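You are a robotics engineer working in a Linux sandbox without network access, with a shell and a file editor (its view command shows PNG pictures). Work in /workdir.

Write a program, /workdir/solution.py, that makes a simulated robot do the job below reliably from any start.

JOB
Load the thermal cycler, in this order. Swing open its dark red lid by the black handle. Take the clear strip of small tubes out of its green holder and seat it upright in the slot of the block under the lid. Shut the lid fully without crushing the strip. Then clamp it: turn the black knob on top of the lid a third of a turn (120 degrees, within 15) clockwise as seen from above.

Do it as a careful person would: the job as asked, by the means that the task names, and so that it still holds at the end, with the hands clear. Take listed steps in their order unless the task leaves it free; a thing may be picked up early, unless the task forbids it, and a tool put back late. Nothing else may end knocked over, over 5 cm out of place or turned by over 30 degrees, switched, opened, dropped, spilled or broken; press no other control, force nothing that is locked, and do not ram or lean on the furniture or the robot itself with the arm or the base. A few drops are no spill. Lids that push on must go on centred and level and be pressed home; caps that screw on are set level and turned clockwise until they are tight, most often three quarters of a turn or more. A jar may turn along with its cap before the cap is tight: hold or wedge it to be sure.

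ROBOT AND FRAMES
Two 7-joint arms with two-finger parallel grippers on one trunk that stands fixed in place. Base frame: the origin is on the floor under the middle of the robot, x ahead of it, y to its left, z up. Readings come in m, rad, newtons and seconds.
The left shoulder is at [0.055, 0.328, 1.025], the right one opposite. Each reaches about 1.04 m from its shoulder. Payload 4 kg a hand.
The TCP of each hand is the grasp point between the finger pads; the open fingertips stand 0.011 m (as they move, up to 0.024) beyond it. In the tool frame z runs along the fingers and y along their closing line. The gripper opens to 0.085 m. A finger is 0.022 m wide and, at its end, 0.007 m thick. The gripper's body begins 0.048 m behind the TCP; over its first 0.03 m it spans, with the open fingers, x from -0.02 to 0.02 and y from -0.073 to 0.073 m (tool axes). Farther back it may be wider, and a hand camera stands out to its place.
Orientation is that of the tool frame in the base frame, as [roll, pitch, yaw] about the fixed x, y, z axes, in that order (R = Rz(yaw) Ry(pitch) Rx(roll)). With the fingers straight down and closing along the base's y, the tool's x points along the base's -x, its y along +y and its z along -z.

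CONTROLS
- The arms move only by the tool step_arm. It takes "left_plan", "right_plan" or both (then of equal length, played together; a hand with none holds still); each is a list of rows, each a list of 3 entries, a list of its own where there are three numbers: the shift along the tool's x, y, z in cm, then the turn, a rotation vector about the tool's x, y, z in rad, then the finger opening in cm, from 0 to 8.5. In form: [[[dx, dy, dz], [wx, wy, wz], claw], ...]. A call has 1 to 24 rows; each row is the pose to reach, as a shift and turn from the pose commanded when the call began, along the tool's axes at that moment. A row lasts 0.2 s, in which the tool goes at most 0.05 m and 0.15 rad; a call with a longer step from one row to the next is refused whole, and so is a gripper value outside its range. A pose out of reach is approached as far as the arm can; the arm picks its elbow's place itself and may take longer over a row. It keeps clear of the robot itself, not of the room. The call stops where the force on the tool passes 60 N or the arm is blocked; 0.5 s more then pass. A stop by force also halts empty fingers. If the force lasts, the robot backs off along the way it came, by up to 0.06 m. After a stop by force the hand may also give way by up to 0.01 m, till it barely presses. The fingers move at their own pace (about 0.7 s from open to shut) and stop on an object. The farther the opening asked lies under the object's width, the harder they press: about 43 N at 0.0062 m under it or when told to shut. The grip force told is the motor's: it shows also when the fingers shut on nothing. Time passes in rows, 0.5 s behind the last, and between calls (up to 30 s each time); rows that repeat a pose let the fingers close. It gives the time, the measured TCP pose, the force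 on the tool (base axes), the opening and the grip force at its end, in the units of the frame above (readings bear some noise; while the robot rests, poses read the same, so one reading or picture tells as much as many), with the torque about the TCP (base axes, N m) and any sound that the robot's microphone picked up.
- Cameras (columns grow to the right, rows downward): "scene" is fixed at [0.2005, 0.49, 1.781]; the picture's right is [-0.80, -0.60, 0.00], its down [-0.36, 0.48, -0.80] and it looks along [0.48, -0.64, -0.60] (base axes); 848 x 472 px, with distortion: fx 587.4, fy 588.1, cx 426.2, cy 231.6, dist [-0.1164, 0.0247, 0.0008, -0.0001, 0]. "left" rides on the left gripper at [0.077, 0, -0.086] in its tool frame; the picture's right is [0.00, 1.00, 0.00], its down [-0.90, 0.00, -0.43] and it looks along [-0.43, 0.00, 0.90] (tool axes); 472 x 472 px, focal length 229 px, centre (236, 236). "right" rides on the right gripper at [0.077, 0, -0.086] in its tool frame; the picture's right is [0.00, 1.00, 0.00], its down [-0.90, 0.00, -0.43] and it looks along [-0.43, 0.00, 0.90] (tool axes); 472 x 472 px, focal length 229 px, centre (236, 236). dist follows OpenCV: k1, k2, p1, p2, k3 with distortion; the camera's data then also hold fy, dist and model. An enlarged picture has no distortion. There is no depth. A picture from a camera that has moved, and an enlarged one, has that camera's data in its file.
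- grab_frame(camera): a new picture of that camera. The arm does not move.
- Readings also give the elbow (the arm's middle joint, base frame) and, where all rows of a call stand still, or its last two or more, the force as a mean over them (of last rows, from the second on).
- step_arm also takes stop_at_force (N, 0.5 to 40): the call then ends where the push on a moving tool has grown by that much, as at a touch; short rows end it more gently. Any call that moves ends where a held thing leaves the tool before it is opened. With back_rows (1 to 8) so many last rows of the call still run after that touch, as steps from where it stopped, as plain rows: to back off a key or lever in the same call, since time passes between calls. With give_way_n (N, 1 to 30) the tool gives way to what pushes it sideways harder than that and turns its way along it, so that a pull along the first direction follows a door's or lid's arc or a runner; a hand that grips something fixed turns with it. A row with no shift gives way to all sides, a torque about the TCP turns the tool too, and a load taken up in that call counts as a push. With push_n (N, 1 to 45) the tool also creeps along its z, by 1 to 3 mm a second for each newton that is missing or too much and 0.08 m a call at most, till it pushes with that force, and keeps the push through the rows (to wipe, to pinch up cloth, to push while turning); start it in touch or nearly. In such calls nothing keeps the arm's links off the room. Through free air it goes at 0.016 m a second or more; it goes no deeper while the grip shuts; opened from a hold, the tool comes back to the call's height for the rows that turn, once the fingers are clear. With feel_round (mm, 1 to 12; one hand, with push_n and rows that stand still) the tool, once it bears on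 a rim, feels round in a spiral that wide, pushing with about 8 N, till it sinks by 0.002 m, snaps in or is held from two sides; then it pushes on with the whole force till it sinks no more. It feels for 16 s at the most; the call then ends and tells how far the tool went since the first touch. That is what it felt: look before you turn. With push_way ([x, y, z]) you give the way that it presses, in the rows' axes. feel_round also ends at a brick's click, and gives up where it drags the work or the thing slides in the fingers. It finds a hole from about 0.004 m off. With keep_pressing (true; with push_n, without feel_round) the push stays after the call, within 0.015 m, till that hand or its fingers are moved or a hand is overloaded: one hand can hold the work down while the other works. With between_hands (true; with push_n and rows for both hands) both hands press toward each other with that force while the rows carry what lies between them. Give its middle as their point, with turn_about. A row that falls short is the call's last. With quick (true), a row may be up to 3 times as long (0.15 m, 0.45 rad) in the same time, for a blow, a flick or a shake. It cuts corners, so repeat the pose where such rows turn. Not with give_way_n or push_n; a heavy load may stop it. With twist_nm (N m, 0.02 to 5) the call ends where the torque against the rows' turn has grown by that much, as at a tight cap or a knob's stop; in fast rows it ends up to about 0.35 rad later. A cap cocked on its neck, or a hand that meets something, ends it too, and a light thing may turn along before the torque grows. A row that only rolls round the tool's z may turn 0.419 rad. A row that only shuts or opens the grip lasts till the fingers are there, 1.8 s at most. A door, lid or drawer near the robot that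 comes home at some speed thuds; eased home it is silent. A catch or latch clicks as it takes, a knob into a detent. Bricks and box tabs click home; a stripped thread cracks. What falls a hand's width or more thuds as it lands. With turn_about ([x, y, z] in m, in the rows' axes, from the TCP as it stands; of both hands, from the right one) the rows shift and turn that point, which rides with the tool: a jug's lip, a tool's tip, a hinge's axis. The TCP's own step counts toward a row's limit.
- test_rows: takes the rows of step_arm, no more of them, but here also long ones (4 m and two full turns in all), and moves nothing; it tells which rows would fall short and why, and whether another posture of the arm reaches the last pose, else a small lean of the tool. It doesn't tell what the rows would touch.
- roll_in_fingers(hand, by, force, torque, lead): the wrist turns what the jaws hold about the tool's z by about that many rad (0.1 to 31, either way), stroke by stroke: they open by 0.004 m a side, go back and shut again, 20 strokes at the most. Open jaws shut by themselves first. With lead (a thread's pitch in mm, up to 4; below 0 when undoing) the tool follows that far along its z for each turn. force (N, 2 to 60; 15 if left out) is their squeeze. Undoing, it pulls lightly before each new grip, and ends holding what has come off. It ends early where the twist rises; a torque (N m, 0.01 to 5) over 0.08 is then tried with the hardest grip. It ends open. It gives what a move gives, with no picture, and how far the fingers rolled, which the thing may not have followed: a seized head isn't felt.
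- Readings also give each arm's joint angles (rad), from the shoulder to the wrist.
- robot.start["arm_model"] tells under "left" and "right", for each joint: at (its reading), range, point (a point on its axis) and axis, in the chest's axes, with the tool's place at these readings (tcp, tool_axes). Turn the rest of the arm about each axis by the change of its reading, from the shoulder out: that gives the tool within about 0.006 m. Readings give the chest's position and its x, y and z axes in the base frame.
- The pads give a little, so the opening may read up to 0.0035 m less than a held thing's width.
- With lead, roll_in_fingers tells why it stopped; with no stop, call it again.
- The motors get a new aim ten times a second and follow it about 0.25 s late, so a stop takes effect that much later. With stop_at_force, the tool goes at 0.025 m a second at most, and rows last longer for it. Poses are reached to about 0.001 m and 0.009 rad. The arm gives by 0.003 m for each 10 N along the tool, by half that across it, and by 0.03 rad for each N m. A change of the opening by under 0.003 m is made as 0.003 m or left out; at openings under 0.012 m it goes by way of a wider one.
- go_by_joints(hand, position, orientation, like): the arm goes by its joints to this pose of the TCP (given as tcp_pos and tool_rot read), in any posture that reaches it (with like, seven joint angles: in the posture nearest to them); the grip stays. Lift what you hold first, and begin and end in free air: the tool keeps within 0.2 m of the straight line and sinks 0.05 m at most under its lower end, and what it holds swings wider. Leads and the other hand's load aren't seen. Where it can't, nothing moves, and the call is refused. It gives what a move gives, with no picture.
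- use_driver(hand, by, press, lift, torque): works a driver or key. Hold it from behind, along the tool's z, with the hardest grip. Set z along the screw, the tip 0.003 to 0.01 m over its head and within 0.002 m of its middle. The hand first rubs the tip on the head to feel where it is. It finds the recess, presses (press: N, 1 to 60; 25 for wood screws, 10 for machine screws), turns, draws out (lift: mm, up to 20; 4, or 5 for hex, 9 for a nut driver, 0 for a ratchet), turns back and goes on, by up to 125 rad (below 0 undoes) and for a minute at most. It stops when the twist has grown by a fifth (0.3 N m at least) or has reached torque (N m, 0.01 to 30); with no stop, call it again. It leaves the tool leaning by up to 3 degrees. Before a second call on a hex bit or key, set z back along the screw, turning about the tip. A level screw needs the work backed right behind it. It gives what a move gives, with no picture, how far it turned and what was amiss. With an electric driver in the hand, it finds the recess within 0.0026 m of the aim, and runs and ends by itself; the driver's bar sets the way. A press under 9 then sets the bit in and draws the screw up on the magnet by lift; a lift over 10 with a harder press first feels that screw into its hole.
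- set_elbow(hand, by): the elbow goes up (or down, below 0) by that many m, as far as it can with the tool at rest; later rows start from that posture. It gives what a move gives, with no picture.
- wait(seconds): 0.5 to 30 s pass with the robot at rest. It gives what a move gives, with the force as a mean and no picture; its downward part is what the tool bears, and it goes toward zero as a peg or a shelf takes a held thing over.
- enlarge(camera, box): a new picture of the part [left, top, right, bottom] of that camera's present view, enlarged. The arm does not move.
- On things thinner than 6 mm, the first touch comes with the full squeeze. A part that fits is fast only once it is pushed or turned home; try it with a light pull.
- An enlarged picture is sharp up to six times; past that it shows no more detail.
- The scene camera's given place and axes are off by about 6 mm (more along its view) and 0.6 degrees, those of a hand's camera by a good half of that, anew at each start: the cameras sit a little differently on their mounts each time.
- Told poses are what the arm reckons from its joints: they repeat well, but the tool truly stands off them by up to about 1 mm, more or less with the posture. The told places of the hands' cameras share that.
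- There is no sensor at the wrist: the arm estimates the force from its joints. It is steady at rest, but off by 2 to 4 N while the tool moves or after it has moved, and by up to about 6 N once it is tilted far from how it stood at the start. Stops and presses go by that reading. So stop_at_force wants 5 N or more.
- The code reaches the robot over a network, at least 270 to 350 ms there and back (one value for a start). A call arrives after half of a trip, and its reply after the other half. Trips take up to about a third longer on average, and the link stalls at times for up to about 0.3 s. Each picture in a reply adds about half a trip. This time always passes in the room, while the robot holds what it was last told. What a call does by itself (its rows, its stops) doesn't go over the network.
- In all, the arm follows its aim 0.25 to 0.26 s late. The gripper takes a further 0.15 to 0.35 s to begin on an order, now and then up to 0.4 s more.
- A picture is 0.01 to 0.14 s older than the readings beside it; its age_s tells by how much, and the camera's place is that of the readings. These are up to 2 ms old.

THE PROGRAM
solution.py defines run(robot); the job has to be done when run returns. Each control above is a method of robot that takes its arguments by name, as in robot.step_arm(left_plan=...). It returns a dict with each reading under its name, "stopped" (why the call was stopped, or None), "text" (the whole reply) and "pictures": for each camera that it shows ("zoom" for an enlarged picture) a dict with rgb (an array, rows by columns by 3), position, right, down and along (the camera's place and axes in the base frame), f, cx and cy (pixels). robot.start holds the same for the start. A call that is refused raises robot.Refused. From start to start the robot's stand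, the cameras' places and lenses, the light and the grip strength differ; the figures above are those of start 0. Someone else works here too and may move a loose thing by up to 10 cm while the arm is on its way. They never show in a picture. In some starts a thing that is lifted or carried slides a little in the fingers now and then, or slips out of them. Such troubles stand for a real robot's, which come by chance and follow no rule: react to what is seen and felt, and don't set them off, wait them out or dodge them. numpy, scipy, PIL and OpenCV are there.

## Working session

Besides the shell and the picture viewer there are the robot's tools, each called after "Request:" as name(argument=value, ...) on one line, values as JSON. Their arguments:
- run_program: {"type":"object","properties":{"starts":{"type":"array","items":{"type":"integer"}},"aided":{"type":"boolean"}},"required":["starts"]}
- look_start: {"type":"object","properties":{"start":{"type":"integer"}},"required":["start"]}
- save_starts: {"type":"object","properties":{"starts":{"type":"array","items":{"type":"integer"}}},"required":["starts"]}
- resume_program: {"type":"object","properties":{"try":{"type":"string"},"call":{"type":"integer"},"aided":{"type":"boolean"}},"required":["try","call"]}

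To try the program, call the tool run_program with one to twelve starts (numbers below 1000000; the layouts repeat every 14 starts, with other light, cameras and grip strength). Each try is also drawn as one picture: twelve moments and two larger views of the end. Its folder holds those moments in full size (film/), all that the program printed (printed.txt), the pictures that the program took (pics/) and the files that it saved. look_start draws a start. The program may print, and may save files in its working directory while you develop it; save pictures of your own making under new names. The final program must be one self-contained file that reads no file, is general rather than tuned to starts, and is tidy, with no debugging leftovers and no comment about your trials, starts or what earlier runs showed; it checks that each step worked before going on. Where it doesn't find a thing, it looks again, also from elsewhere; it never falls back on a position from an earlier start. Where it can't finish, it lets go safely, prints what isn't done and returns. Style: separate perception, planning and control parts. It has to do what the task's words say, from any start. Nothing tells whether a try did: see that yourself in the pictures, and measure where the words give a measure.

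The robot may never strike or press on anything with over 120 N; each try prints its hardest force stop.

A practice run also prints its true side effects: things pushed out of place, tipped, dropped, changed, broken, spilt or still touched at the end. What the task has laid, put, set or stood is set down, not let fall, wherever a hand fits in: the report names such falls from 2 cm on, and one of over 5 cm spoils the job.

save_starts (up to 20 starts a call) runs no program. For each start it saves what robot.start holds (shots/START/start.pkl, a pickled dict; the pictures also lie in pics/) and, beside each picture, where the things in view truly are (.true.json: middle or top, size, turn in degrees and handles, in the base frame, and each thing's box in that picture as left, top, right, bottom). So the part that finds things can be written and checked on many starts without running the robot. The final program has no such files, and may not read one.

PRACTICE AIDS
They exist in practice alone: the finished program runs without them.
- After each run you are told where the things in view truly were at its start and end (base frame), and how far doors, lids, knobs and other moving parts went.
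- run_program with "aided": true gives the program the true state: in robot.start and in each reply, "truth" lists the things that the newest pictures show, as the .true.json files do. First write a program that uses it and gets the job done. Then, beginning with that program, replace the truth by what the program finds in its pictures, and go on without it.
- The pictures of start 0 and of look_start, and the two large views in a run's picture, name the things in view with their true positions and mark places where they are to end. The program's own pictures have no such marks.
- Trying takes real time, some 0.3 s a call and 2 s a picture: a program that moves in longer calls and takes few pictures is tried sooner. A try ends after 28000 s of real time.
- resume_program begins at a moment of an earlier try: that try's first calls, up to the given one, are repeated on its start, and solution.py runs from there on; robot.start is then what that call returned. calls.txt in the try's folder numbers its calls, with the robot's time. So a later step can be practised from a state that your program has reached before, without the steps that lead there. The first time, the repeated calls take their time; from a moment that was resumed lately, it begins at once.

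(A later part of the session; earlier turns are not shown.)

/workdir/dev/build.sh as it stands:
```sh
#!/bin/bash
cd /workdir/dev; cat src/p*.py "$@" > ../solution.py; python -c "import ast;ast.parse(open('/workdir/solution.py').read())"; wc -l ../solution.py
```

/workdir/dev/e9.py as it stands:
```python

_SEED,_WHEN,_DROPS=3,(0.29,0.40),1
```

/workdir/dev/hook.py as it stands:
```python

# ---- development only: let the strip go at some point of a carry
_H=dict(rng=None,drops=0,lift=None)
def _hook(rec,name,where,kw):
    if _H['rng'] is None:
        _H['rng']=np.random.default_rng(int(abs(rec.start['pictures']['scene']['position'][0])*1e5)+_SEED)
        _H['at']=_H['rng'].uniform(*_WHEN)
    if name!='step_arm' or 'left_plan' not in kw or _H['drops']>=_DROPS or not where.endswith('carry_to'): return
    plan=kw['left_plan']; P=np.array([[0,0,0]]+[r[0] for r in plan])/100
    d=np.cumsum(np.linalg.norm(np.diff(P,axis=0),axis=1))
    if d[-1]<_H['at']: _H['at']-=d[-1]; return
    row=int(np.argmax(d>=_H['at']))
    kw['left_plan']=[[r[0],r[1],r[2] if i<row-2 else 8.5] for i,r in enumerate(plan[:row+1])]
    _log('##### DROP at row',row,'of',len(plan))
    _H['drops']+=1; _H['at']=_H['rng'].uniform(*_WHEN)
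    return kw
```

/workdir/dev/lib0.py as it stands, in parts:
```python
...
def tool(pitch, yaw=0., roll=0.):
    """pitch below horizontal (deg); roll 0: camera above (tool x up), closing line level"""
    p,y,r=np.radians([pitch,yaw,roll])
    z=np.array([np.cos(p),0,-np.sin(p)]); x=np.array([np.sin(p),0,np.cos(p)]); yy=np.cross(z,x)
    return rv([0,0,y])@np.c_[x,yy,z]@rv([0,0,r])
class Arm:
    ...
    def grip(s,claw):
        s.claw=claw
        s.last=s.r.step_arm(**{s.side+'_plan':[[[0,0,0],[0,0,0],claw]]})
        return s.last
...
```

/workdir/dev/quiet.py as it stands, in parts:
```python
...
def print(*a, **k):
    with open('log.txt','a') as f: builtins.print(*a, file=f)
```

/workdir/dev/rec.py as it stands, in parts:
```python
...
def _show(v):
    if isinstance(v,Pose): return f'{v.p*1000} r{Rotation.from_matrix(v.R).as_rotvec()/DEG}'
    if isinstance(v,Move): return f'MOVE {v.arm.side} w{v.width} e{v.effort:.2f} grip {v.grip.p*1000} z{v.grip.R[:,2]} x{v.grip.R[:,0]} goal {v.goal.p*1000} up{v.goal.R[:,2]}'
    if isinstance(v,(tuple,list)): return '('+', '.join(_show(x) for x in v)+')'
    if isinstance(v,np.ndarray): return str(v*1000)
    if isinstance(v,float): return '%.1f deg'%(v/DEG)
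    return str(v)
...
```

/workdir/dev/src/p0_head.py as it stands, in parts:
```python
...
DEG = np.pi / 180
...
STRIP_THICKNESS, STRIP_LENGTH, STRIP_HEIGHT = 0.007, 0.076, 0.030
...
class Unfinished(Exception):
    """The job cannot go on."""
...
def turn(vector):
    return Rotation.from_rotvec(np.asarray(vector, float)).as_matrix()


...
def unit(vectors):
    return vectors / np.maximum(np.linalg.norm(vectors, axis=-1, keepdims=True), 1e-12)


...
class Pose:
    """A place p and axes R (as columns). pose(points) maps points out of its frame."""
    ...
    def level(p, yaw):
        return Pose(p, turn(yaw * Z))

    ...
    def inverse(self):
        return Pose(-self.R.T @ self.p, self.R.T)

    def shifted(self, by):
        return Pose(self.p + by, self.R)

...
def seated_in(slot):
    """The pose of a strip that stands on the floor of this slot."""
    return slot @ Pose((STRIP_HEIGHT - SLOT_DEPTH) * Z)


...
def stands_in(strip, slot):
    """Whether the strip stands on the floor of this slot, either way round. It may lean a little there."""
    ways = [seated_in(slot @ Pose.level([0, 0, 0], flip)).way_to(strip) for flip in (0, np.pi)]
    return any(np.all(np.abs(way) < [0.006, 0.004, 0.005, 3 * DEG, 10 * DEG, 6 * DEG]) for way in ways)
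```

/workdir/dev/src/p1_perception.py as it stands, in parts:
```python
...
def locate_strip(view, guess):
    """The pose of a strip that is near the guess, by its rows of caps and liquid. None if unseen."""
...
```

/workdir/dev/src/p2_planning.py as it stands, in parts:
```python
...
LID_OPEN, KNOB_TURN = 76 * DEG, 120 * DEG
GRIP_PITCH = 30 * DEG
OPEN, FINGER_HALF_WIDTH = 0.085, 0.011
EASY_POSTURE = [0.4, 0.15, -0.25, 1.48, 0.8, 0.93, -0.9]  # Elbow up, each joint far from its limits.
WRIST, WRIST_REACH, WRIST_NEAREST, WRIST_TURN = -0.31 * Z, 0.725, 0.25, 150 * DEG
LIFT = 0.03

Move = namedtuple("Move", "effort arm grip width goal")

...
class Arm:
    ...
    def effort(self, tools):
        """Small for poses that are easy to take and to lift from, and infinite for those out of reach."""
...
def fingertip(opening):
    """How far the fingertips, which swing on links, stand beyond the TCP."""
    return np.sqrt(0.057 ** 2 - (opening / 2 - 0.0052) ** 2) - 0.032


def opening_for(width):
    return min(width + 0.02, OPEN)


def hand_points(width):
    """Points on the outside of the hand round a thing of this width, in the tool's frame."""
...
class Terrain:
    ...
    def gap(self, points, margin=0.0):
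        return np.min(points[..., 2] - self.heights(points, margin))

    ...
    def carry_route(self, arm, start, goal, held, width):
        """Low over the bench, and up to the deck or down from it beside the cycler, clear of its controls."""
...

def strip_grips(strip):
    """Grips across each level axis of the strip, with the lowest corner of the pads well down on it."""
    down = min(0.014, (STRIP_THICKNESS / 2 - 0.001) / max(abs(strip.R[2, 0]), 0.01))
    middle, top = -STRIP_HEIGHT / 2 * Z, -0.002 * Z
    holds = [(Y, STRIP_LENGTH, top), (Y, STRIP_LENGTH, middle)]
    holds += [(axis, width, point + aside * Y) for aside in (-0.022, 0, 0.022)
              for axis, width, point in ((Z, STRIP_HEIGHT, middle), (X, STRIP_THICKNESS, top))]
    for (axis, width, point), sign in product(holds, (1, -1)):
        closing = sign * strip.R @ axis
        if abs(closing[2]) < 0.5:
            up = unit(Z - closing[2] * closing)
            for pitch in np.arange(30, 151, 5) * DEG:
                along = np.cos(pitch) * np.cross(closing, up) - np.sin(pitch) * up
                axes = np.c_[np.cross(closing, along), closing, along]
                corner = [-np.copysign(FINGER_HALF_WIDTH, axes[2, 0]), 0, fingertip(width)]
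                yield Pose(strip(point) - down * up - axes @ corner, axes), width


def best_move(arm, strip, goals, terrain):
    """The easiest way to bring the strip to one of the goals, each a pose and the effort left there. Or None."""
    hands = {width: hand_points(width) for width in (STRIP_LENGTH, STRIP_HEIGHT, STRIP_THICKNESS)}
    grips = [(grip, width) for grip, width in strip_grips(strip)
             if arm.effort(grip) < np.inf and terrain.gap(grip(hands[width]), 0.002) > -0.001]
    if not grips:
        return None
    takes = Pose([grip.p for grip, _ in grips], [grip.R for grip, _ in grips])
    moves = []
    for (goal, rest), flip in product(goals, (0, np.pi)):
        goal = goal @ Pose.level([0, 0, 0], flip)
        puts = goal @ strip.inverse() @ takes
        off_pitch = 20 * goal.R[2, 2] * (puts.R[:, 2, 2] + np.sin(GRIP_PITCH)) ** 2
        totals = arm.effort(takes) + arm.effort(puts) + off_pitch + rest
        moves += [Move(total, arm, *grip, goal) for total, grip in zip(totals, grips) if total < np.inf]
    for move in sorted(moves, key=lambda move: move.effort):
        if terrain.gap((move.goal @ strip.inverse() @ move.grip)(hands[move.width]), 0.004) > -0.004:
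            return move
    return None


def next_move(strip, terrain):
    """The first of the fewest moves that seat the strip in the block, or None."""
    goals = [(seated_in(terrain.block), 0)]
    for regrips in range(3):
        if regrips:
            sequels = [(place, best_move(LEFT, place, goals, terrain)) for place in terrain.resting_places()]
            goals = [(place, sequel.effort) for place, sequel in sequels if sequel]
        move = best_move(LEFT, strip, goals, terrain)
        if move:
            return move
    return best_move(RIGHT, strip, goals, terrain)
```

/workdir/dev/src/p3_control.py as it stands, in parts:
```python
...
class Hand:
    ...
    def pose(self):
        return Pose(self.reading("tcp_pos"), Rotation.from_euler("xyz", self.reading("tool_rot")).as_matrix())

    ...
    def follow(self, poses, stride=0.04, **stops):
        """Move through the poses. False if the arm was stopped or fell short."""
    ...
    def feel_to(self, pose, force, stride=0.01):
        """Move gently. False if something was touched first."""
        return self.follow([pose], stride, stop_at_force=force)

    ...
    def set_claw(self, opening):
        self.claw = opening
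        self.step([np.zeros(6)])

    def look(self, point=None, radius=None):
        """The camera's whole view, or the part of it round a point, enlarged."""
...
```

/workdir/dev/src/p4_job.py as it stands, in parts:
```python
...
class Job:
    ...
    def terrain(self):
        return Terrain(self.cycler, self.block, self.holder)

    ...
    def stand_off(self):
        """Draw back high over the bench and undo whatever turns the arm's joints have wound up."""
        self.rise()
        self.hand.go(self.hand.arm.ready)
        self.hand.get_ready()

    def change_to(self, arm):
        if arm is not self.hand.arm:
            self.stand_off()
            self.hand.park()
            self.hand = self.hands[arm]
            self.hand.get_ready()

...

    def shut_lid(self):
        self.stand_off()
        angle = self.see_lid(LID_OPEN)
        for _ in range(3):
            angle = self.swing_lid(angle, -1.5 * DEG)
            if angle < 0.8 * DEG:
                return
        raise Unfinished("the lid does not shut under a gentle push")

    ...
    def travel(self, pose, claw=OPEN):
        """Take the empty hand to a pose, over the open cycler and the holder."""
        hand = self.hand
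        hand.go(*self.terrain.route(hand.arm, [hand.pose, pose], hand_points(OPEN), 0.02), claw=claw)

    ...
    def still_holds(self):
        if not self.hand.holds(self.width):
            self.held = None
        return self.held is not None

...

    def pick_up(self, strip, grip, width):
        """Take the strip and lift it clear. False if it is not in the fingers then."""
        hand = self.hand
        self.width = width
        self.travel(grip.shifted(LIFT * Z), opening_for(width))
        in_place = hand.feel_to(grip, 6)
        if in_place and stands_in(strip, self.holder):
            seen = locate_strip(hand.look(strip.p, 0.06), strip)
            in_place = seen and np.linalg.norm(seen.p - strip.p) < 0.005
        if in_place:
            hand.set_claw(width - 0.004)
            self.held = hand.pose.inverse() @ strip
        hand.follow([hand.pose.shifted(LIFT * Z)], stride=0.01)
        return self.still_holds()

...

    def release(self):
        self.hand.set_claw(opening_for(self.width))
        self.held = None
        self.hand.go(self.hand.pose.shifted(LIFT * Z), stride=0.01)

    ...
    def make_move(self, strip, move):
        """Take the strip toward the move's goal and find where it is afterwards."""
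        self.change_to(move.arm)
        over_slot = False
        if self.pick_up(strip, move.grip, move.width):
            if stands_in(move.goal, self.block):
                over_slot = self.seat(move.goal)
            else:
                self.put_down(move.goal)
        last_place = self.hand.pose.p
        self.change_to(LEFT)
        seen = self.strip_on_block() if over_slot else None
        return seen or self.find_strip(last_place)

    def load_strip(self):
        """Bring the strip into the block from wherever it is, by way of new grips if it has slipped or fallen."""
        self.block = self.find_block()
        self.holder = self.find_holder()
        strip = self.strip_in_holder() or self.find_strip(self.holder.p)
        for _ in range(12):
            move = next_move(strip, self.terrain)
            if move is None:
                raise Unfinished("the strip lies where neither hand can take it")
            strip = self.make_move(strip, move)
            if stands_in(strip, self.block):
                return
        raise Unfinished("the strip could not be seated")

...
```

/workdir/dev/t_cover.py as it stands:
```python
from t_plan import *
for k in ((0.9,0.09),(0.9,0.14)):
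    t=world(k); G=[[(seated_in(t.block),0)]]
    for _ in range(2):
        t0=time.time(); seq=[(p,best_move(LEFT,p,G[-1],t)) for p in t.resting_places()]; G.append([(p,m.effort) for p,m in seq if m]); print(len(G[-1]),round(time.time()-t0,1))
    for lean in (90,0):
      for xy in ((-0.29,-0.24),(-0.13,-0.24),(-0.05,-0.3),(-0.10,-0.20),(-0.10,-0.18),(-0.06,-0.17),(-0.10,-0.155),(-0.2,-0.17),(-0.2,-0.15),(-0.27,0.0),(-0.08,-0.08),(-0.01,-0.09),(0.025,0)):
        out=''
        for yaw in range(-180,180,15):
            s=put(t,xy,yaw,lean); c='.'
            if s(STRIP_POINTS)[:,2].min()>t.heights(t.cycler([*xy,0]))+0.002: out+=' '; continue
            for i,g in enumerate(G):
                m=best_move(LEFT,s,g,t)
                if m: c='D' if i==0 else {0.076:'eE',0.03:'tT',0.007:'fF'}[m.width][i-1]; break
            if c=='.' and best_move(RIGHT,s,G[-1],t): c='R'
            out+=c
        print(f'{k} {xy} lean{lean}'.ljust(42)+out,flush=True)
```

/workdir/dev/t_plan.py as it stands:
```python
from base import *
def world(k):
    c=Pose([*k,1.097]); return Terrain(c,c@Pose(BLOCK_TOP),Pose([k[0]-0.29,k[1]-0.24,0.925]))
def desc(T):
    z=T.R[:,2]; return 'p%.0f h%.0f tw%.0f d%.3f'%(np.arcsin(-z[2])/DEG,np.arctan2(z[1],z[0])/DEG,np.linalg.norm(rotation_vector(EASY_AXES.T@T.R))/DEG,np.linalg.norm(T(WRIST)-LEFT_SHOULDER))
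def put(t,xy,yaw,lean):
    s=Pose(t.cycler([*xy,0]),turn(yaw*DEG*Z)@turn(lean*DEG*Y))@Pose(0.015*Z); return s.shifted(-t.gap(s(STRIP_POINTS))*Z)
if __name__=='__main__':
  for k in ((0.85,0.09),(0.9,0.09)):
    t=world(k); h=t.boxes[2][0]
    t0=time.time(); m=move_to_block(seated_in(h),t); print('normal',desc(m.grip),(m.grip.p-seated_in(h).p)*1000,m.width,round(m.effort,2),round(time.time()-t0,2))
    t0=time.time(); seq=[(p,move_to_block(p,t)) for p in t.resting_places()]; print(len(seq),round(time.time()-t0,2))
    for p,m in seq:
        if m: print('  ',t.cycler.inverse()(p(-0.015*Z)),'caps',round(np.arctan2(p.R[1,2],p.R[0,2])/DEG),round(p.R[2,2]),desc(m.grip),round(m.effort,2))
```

```bash
cd /workdir/dev; for r in 1 2 3; do echo == $r; ./lg2 020_start$r | awk '/DROP/{on=1} on' | sed 's/make_move\///; s/find_strip\///' | grep -v 'change_to'; done; grep 'carry_to' ../runs/020_start[23]/log.txt | sed 's/.*log.txt://' | cut -c1-190
```

```text
== 1
##### DROP at row 16 of 23
38 seat/carry_to l t74 [ 826. -20. 1108.7] F [-1.4 -1.3 -0.6] w 85.2 0.2 heard: thud
 = find_tube_row None
 = find_tube_row None
43 strip_on_block/travel l t83 [ 889.3 88.7 1116.5] F [-0.5 0.4 -0.8] w 85.2 0.0 
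44 strip_on_block ([0.782, -0.091, 0.913], -174.0, 90)
 = locate_strip None
 = locate_strip None
45 strip_on_block/travel l t86 [ 859. 89.2 1136.3] F [-0.7 -0.7 -0.8] w 85.2 0.0 
46 strip_on_block ([0.782, -0.091, 0.913], -174.0, 90)
 = locate_strip None
 = locate_strip None
53 strip_near ([0.782, -0.091, 0.913], -174.0, 90)
 = settled middle [779.7 -92.6 914.2] up [-0.08, 1.0, -0.0] from [779.7 -92.6 916.4] [-0.08, 1.0, -0.05]
 = next_move None
54 let_go l t105 [ 671.8 30.4 1074.2] F [-0.8 -0.6 -1.8] w 85.2 0.0 
55 let_go l t108 [ 642.9 64.4 1095. ] F [-1. -0.8 -1.8] w 85.2 0.0 
== 2
##### DROP at row 18 of 23
37 seat/carry_to l t74 [ 849.3 74.1 1109.2] F [ 0. 2. -1.4] w 85.3 0.0 
44 strip_near ([0.846, 0.027, 1.043], -91.0, 90)
 = settled middle [ 846.1 26. 1044.1] up [1.0, -0.01, -0.0] from [ 846.1 26. 1044.2] [0.99, -0.01, -0.1]
 = next_move MOVE left w0.076 e1.27 grip [ 839. 26. 1058.4] z[ 0.9 -0. -0.5] x[ 0.5 -0. 0.9] goal [607.8 106.2 914.1] up[ 0.5 -0.9 0. ]
46 pick_up l t96 [ 838.2 26. 1058.7] F [-0.1 1.8 0.2] w 85.3 0.1 
47 pick_up l t98 [ 837.9 25.9 1059.3] F [0.5 3.1 2.8] w 76.0 17.6 
48 pick_up l t100 [ 838.3 26.1 1088.9] F [-0.9 3. -1.5] w 76.0 18.1 
49 put_down/carry_to l t105 [591. 22.6 943.9] F [-1.2 3.2 0.5] w 76.0 18.1 
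50 put_down/carry_to l t108 [595.9 126.7 944.2] F [ 0.8 1. -1. ] w 76.0 17.9 
51 put_down l t111 [595.6 126.3 929.8] F [ 0.5 4.7 -0.4] w 76.0 18.1 stopped in row 11 (left hand): t
52 put_down/release l t112 [595.6 126.2 929.7] F [ 0.5 4.4 -0.9] w 85.3 0.0 
53 put_down/release l t114 [595.7 126.4 959.6] F [ 0.3 3.4 -2.9] w 85.3 0.1 
60 strip_near ([0.6, 0.119, 0.913], -151.0, 90)
 = settled middle [599.7 118.4 914.1] up [0.49, -0.87, -0.0] from [599.7 118.4 913.8] [0.49, -0.86, -0.1]
 = next_move MOVE left w0.03 e0.84 grip [576.4 105.1 937.7] z[ 0.5 0.3 -0.8] x[0.7 0.4 0.6] goal [592.8 106.2 914.1] up[-0.5 -0.9 0. ]
62 pick_up l t138 [576.6 105.4 937.4] F [-1.7 2.1 -1.6] w 50.0 0.0 
63 pick_up l t140 [576.7 105.4 937.5] F [-1.9 2. -1.6] w 30.0 17.9 
64 pick_up l t141 [576.6 105.2 968. ] F [-0.4 1. -0.6] w 30.0 17.8 
65 put_down/carry_to l t145 [577.6 132.9 952.1] F [ 0.8 1.5 -1.3] w 30.0 18.0 
66 put_down l t148 [577.2 133. 937.9] F [0.5 1.4 0. ] w 30.0 17.9 stopped in row 10 (left hand): t
67 put_down/release l t149 [577.3 133.1 937.9] F [ 0.5 1.6 -0.3] w 50.0 0.0 
68 put_down/release l t151 [577.6 132.7 967.6] F [-1.1 1.1 -1.2] w 50.0 0.0 
75 strip_near ([0.6, 0.12, 0.913], 150.0, 90)
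 = settled middle [600.1 119.3 914.1] up [-0.49, -0.87, -0.0] from [600.1 119.3 916.5] [-0.49, -0.87, -0.05]
 = next_move MOVE left w0.076 e0.80 grip [594.8 109.9 929.7] z[ 0.2 0.4 -0.9] x[-0.4 -0.8 -0.5] goal [ 890.8 139.4 1074.6] up[0. 0. 1.]
77 pick_up l t171 [594.7 110.1 930. ] F [-0.1 2. -0.6] w 85.3 0.1 
78 pick_up l t172 [594.8 110.1 930.4] F [ 0. 2. -0.4] w 76.0 18.3 
79 pick_up l t174 [594.5 110. 960.1] F [-0.5 1.7 -0.3] w 76.0 18.5 
80 seat/see_held ([0.6, 0.12, 0.943], 150.0, 90)
 = locate_strip [593.7 106.8 942.1] r[ 50.2 -85.5 45.3]
81 seat/carry_to l t180 [577.1 -85. 969.6] F [ 0. 2.2 -0.9] w 76.0 18.5 
82 seat/carry_to l t182 [576.5 -94.1 966.3] F [-0.1 1.4 -1.3] w 76.0 18.3 
83 let_go l t184 [576.8 -94.2 953.2] F [-0.6 3.3 -0.2] w 76.0 18.0 stopped in row 5 (left hand): th
84 let_go l t186 [576.8 -94.3 953.1] F [-0.2 2.7 -1. ] w 85.3 0.0 
85 let_go l t188 [554.4 -93.8 966.9] F [-0.5 3.6 -2.7] w 85.3 0.1 
== 3
##### DROP at row 17 of 23
37 seat/carry_to l t76 [ 789.5 1.1 1106.2] F [ 0. -1.6 0.9] w 84.7 0.0 
 = find_tube_row None
 = find_tube_row None
42 strip_on_block/travel l t86 [ 840.9 90.1 1115.9] F [-0.5 -0.7 0.6] w 84.7 0.2 
43 strip_on_block ([0.77, -0.19, 0.948], 89.0, 90)
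 = locate_strip None
 = locate_strip None
44 strip_on_block/travel l t88 [ 810.4 91.2 1135.4] F [ 0.8 -1.6 3.1] w 84.7 0.1 
45 strip_on_block ([0.77, -0.19, 0.948], 89.0, 90)
 = locate_strip None
 = locate_strip None
 = find_tube_row None
54 strip_near ([0.77, -0.19, 0.948], 89.0, 90)
 = settled middle [ 792.6 -215.1 932.8] up [0.02, -0.02, 1.0] from [ 792.6 -215.1 932.8] [0.02, -0.02, 1.0]
 = next_move MOVE left w0.007 e1.07 grip [ 762.2 -192.6 954.3] z[ 0.7 -0.5 -0.5] x[ 0.4 -0.3 0.9] goal [550.1 70.2 940.5] up[0. 0. 1.]
56 pick_up l t115 [ 763.5 -190.7 952.7] F [0.3 2.1 2.7] w 27.2 0.1 
57 pick_up l t117 [ 762.7 -191. 954.7] F [-1.3 1. 5.4] w 6.8 41.9 
58 pick_up l t118 [ 763. -190.8 983.3] F [-0.7 0.4 2.6] w 6.8 42.1 
59 put_down/carry_to l t121 [ 690.7 -121.3 1051.1] F [ 0.8 -1.4 3.7] w 6.8 42.1 
60 let_go l t127 [ 691.1 -121.2 956.2] F [-0.6 -0.2 4.7] w 6.8 42.0 
61 let_go l t129 [ 690.5 -120.5 954.1] F [-2.1 0.2 4.4] w 6.8 41.6 stopped in row 3 (left hand): th
62 let_go l t130 [ 690.5 -121.6 953.9] F [-1.6 -0.7 2.4] w 26.9 0.0 
63 let_go l t133 [ 647.8 -116.3 979.1] F [ 2.1 -1.9 1. ] w 26.9 0.0 
37 load_strip/make_move/seat/carry_to l t74 [ 849.3   74.1 1109.2] F [ 0.   2.  -1.4] Tz -0.15 w 85.3 0.0  Q [ 0.1  0.9 -0.9  1.1  1.7  0.9 -1.3]
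49 load_strip/make_move/put_down/carry_to l t105 [591.   22.6 943.9] F [-1.2  3.2  0.5] Tz -0.12 w 76.0 18.1  Q [-0.1  0.7 -0.8  2.1  2.7  0.7 -2.4]
50 load_strip/make_move/put_down/carry_to l t108 [595.9 126.7 944.2] F [ 0.8  1.  -1. ] Tz 0.03 w 76.0 17.9  Q [-0.8  1.  -1.2  2.   3.1 -0.1 -1.9]
65 load_strip/make_move/put_down/carry_to l t145 [577.6 132.9 952.1] F [ 0.8  1.5 -1.3] Tz -0.08 w 30.0 18.0  Q [-0.6  1.  -1.5  1.9  1.5  0.9 -1. ]
81 load_strip/make_move/seat/carry_to l t180 [577.1 -85.  969.6] F [ 0.   2.2 -0.9] Tz -0.26 w 76.0 18.5  Q [ 1.7  1.2  1.6  1.7  1.9 -0.5 -2.9]
82 load_strip/make_move/seat/carry_to l t182 [576.5 -94.1 966.3] F [-0.1  1.4 -1.3] Tz -0.24 w 76.0 18.3  Q [ 1.7  1.6  1.9  1.7  1.6 -0.9 -3.1]
37 load_strip/make_move/seat/carry_to l t76 [ 789.5    1.1 1106.2] F [ 0.  -1.6  0.9] Tz 0.01 w 84.7 0.0  Q [ 0.2  0.8 -0.9  1.2  1.7  1.  -1.5]
59 load_strip/make_move/put_down/carry_to l t121 [ 690.7 -121.3 1051.1] F [ 0.8 -1.4  3.7] Tz -0.01 w 6.8 42.1  Q [ 1.4  1.3  1.9  1.3  1.7 -0.9 -3.1]
```

```bash
cd /workdir/dev; python - <<'E'
def rep(a,b):
    global s
    assert s.count(a)==1,(a,s.count(a))
    s=s.replace(a,b)
p='src/p2_planning.py'; s=open(p).read()
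rep('''Move = namedtuple("Move", "effort arm grip width goal")''','''Grip = namedtuple("Grip", "tool held width skew")  # held is the strip's pose in the frame of the shut hand.
Move = namedtuple("Move", "effort arm grip goal")''')
rep("return min(width + 0.02, OPEN)","return min(1.4 * width + 0.018, OPEN)")
i=s.index('def strip_grips'); j=s.index('def next_move')
s=s[:i]+'''def strip_grips(strip):
    """Grips across each level axis of the strip, with the lowest corner of the pads well down on it.

    A lying strip can also be taken askew: it turns square to the fingers as they shut.
    """
    down = min(0.014, (STRIP_THICKNESS / 2 - 0.001) / max(abs(strip.R[2, 0]), 0.01))
    middle, top = -STRIP_HEIGHT / 2 * Z, -0.002 * Z
    holds = [(Y, STRIP_LENGTH, top, 0), (Y, STRIP_LENGTH, middle, 0)]
    for aside in (-0.022 * Y, 0 * Y, 0.022 * Y):
        holds += [(X, STRIP_THICKNESS, top + aside, 0)]
        holds += [(Z, STRIP_HEIGHT, middle + aside, skew * DEG) for skew in (0, -15, 15, -30, 30)]
    for (axis, width, point, skew), sign in product(holds, (1, -1)):
        closing, centre = sign * strip.R @ axis, strip(point)
        if abs(closing[2]) < 0.5:
            up = unit(Z - closing[2] * closing)
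            for pitch in np.arange(30, 151, 5) * DEG:
                along = np.cos(pitch) * np.cross(closing, up) - np.sin(pitch) * up
                axes = np.c_[np.cross(closing, along), closing, along]
                corner = [-np.copysign(FINGER_HALF_WIDTH, axes[2, 0]), 0, fingertip(width)]
                square = Pose(centre - down * up - axes @ corner, axes)
                yield Grip(Pose.level(centre, skew) @ square.shifted(-centre), square.inverse() @ strip, width, skew)


def stacked(poses):
    return Pose([pose.p for pose in poses], [pose.R for pose in poses])


def best_move(arm, strip, goals, terrain):
    """The easiest way to bring the strip to one of the goals, each a pose and the effort left there. Or None."""
    hands = {width: hand_points(width) for width in (STRIP_LENGTH, STRIP_HEIGHT, STRIP_THICKNESS)}
    grips = [grip for grip in strip_grips(strip)
             if arm.effort(grip.tool) < np.inf and terrain.gap(grip.tool(hands[grip.width]), 0.002) > -0.001]
    if not grips:
        return None
    taking = arm.effort(stacked([grip.tool for grip in grips])) + [4 * grip.skew ** 2 for grip in grips]
    tools_on_strip = stacked([grip.held.inverse() for grip in grips])
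    moves = []
    for (goal, rest), flip in product(goals, (0, np.pi)):
        goal = goal @ Pose.level([0, 0, 0], flip)
        puts = goal @ tools_on_strip
        off_pitch = 20 * goal.R[2, 2] * (puts.R[:, 2, 2] + np.sin(GRIP_PITCH)) ** 2
        totals = taking + arm.effort(puts) + off_pitch + rest
        moves += [Move(total, arm, grip, goal) for total, grip in zip(totals, grips) if total < np.inf]
    for move in sorted(moves, key=lambda move: move.effort):
        if terrain.gap((move.goal @ move.grip.held.inverse())(hands[move.grip.width]), 0.004) > -0.004:
            return move
    return None


'''+s[j:]
open(p,'w').write(s)

p='src/p4_job.py'; s=open(p).read()
i=s.index('    def pick_up('); j=s.index('    def release(')
s=s[:i]+'''    def pick_up(self, strip, grip):
        """Take the strip and lift it clear. False if it is not in the fingers then."""
        hand = self.hand
        self.width = grip.width
        self.travel(grip.tool.shifted(LIFT * Z), opening_for(grip.width))
        in_place = hand.feel_to(grip.tool, 6)
        if in_place and stands_in(strip, self.holder):
            seen = locate_strip(hand.look(strip.p, 0.06), strip)
            in_place = seen and np.linalg.norm(seen.p - strip.p) < 0.005
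        if in_place:
            hand.set_claw(grip.width - 0.004)
            self.held = hand.pose.inverse() @ grip.tool @ grip.held
        hand.follow([hand.pose.shifted(LIFT * Z)], stride=0.01)
        return self.still_holds()

    def carry_to(self, goal):
        """Bring the held strip to a pose. False if it is lost on the way."""
        hand = self.hand
        for _ in range(2):
            route = self.terrain.carry_route(hand.arm, hand.pose @ self.held, goal, self.held, self.width)
            arrived = hand.follow(route)
            if not self.still_holds() or arrived:
                return self.held is not None
            if hand.reply["stopped"]:
                raise Unfinished(hand.reply["stopped"])
            self.stand_off()
        raise Unfinished("the arm could not carry the strip on")

'''+s[j:]
rep("self.pick_up(strip, move.grip, move.width)","self.pick_up(strip, move.grip)")
rep('''            if stands_in(strip, self.block):
                return
        raise Unfinished("the strip could not be seated")''','''            self.stand_off()
            if stands_in(strip, self.block):
                return
        raise Unfinished("the strip could not be seated")''')
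rep('''    def shut_lid(self):
        self.stand_off()
''','''    def shut_lid(self):
''')
open(p,'w').write(s)
p='rec.py'; s=open(p).read()
rep("w{v.width} e{v.effort:.2f} grip {v.grip.p*1000} z{v.grip.R[:,2]} x{v.grip.R[:,0]}","w{v.grip.width} sk{v.grip.skew/DEG:.0f} e{v.effort:.2f} grip {v.grip.tool.p*1000} z{v.grip.tool.R[:,2]} x{v.grip.tool.R[:,0]}")
open(p,'w').write(s)
E
sed -i 's/\[m.width\]/[m.grip.width]/; s/for k in ((0.9,0.09),(0.9,0.14))/for k in ((0.9,0.09),)/; s/for lean in (90,0)/for lean in (90,)/' t_cover.py; time python t_cover.py
```

```text
19 7.4
68 6.9
(0.9, 0.09) (-0.29, -0.24) lean90         etDttttttttttttttDDDDeee
(0.9, 0.09) (-0.13, -0.24) lean90         etttttttttEEttttttttteee
(0.9, 0.09) (-0.05, -0.3) lean90          RtttttttREEERtttttttReee
(0.9, 0.09) (-0.1, -0.2) lean90           ReRRttttttRRRERRttttttRR
(0.9, 0.09) (-0.1, -0.18) lean90          RRRRRRRRRtRRRR.RRRRRRtRR
(0.9, 0.09) (-0.06, -0.17) lean90         R  RRR.RRR  R  .RR.RRR  
(0.9, 0.09) (-0.1, -0.155) lean90              R..         ...    
(0.9, 0.09) (-0.2, -0.17) lean90          R  RRttttt  R  RRttttt  
(0.9, 0.09) (-0.2, -0.15) lean90                R           R     
(0.9, 0.09) (-0.27, 0.0) lean90           ee         EeE         e
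(0.9, 0.09) (-0.08, -0.08) lean90         eettttttttttttttttttDeee
(0.9, 0.09) (-0.01, -0.09) lean90         .  ttttttt  .  tttttte  
(0.9, 0.09) (0.025, 0) lean90             .           .           
real	0m59.516s
user	0m59.585s
sys	0m0.060s
```

```bash
cd /workdir/dev; python - <<'E'
def rep(a,b):
    global s
    assert s.count(a)==1,(a,s.count(a))
    s=s.replace(a,b)
p='src/p2_planning.py'; s=open(p).read()
rep('''            for pitch in np.arange(30, 151, 5) * DEG:
                along = np.cos(pitch) * np.cross(closing, up) - np.sin(pitch) * up
                axes = np.c_[np.cross(closing, along), closing, along]
''','''            level_axes = np.c_[-up, closing, np.cross(closing, up)]
            swivel = Pose.level(centre, skew) @ Pose(-centre)
            for pitch in GRIP_PITCHES:
                axes = level_axes @ pitch
''')
rep("Grip(Pose.level(centre, skew) @ square.shifted(-centre), square","Grip(swivel @ square, square")
rep('''GRIP_PITCH = 30 * DEG
''','''GRIP_PITCH = 30 * DEG
GRIP_PITCHES = turn(np.arange(30, 151, 5)[:, None] * DEG * Y)
''')
open(p,'w').write(s)
E
python - <<'E'
import sys; sys.path.insert(0,'/workdir/dev'); import os; os.chdir('/workdir/dev')
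from t_plan import *
t=world((0.9,0.09)); t0=time.time(); m=next_move(seated_in(t.boxes[2][0]),t); print(m.grip.tool.p,m.grip.tool.R,m.grip.width,m.effort,time.time()-t0)
t0=time.time(); m=next_move(put(t,(-0.118,-0.181),95,90),t); print(m.arm.side,m.grip.tool.p,m.grip.tool.R,m.grip.width,m.grip.skew/DEG,m.effort,time.time()-t0)
E
./build.sh rec.py hook.py e9.py
```

```text
[ 0.6  -0.15  0.94] [[ 0.5   0.    0.87]
 [ 0.   -1.    0.  ]
 [ 0.87  0.   -0.5 ]] 0.076 0.5620518861587059 0.01761794090270996
left [ 0.75 -0.1   0.93] [[ 0.54  0.34  0.77]
 [ 0.2  -0.94  0.28]
 [ 0.82 -0.   -0.57]] 0.03 14.999999999999998 1.9936827492433822 4.804089307785034
1303 ../solution.py
```

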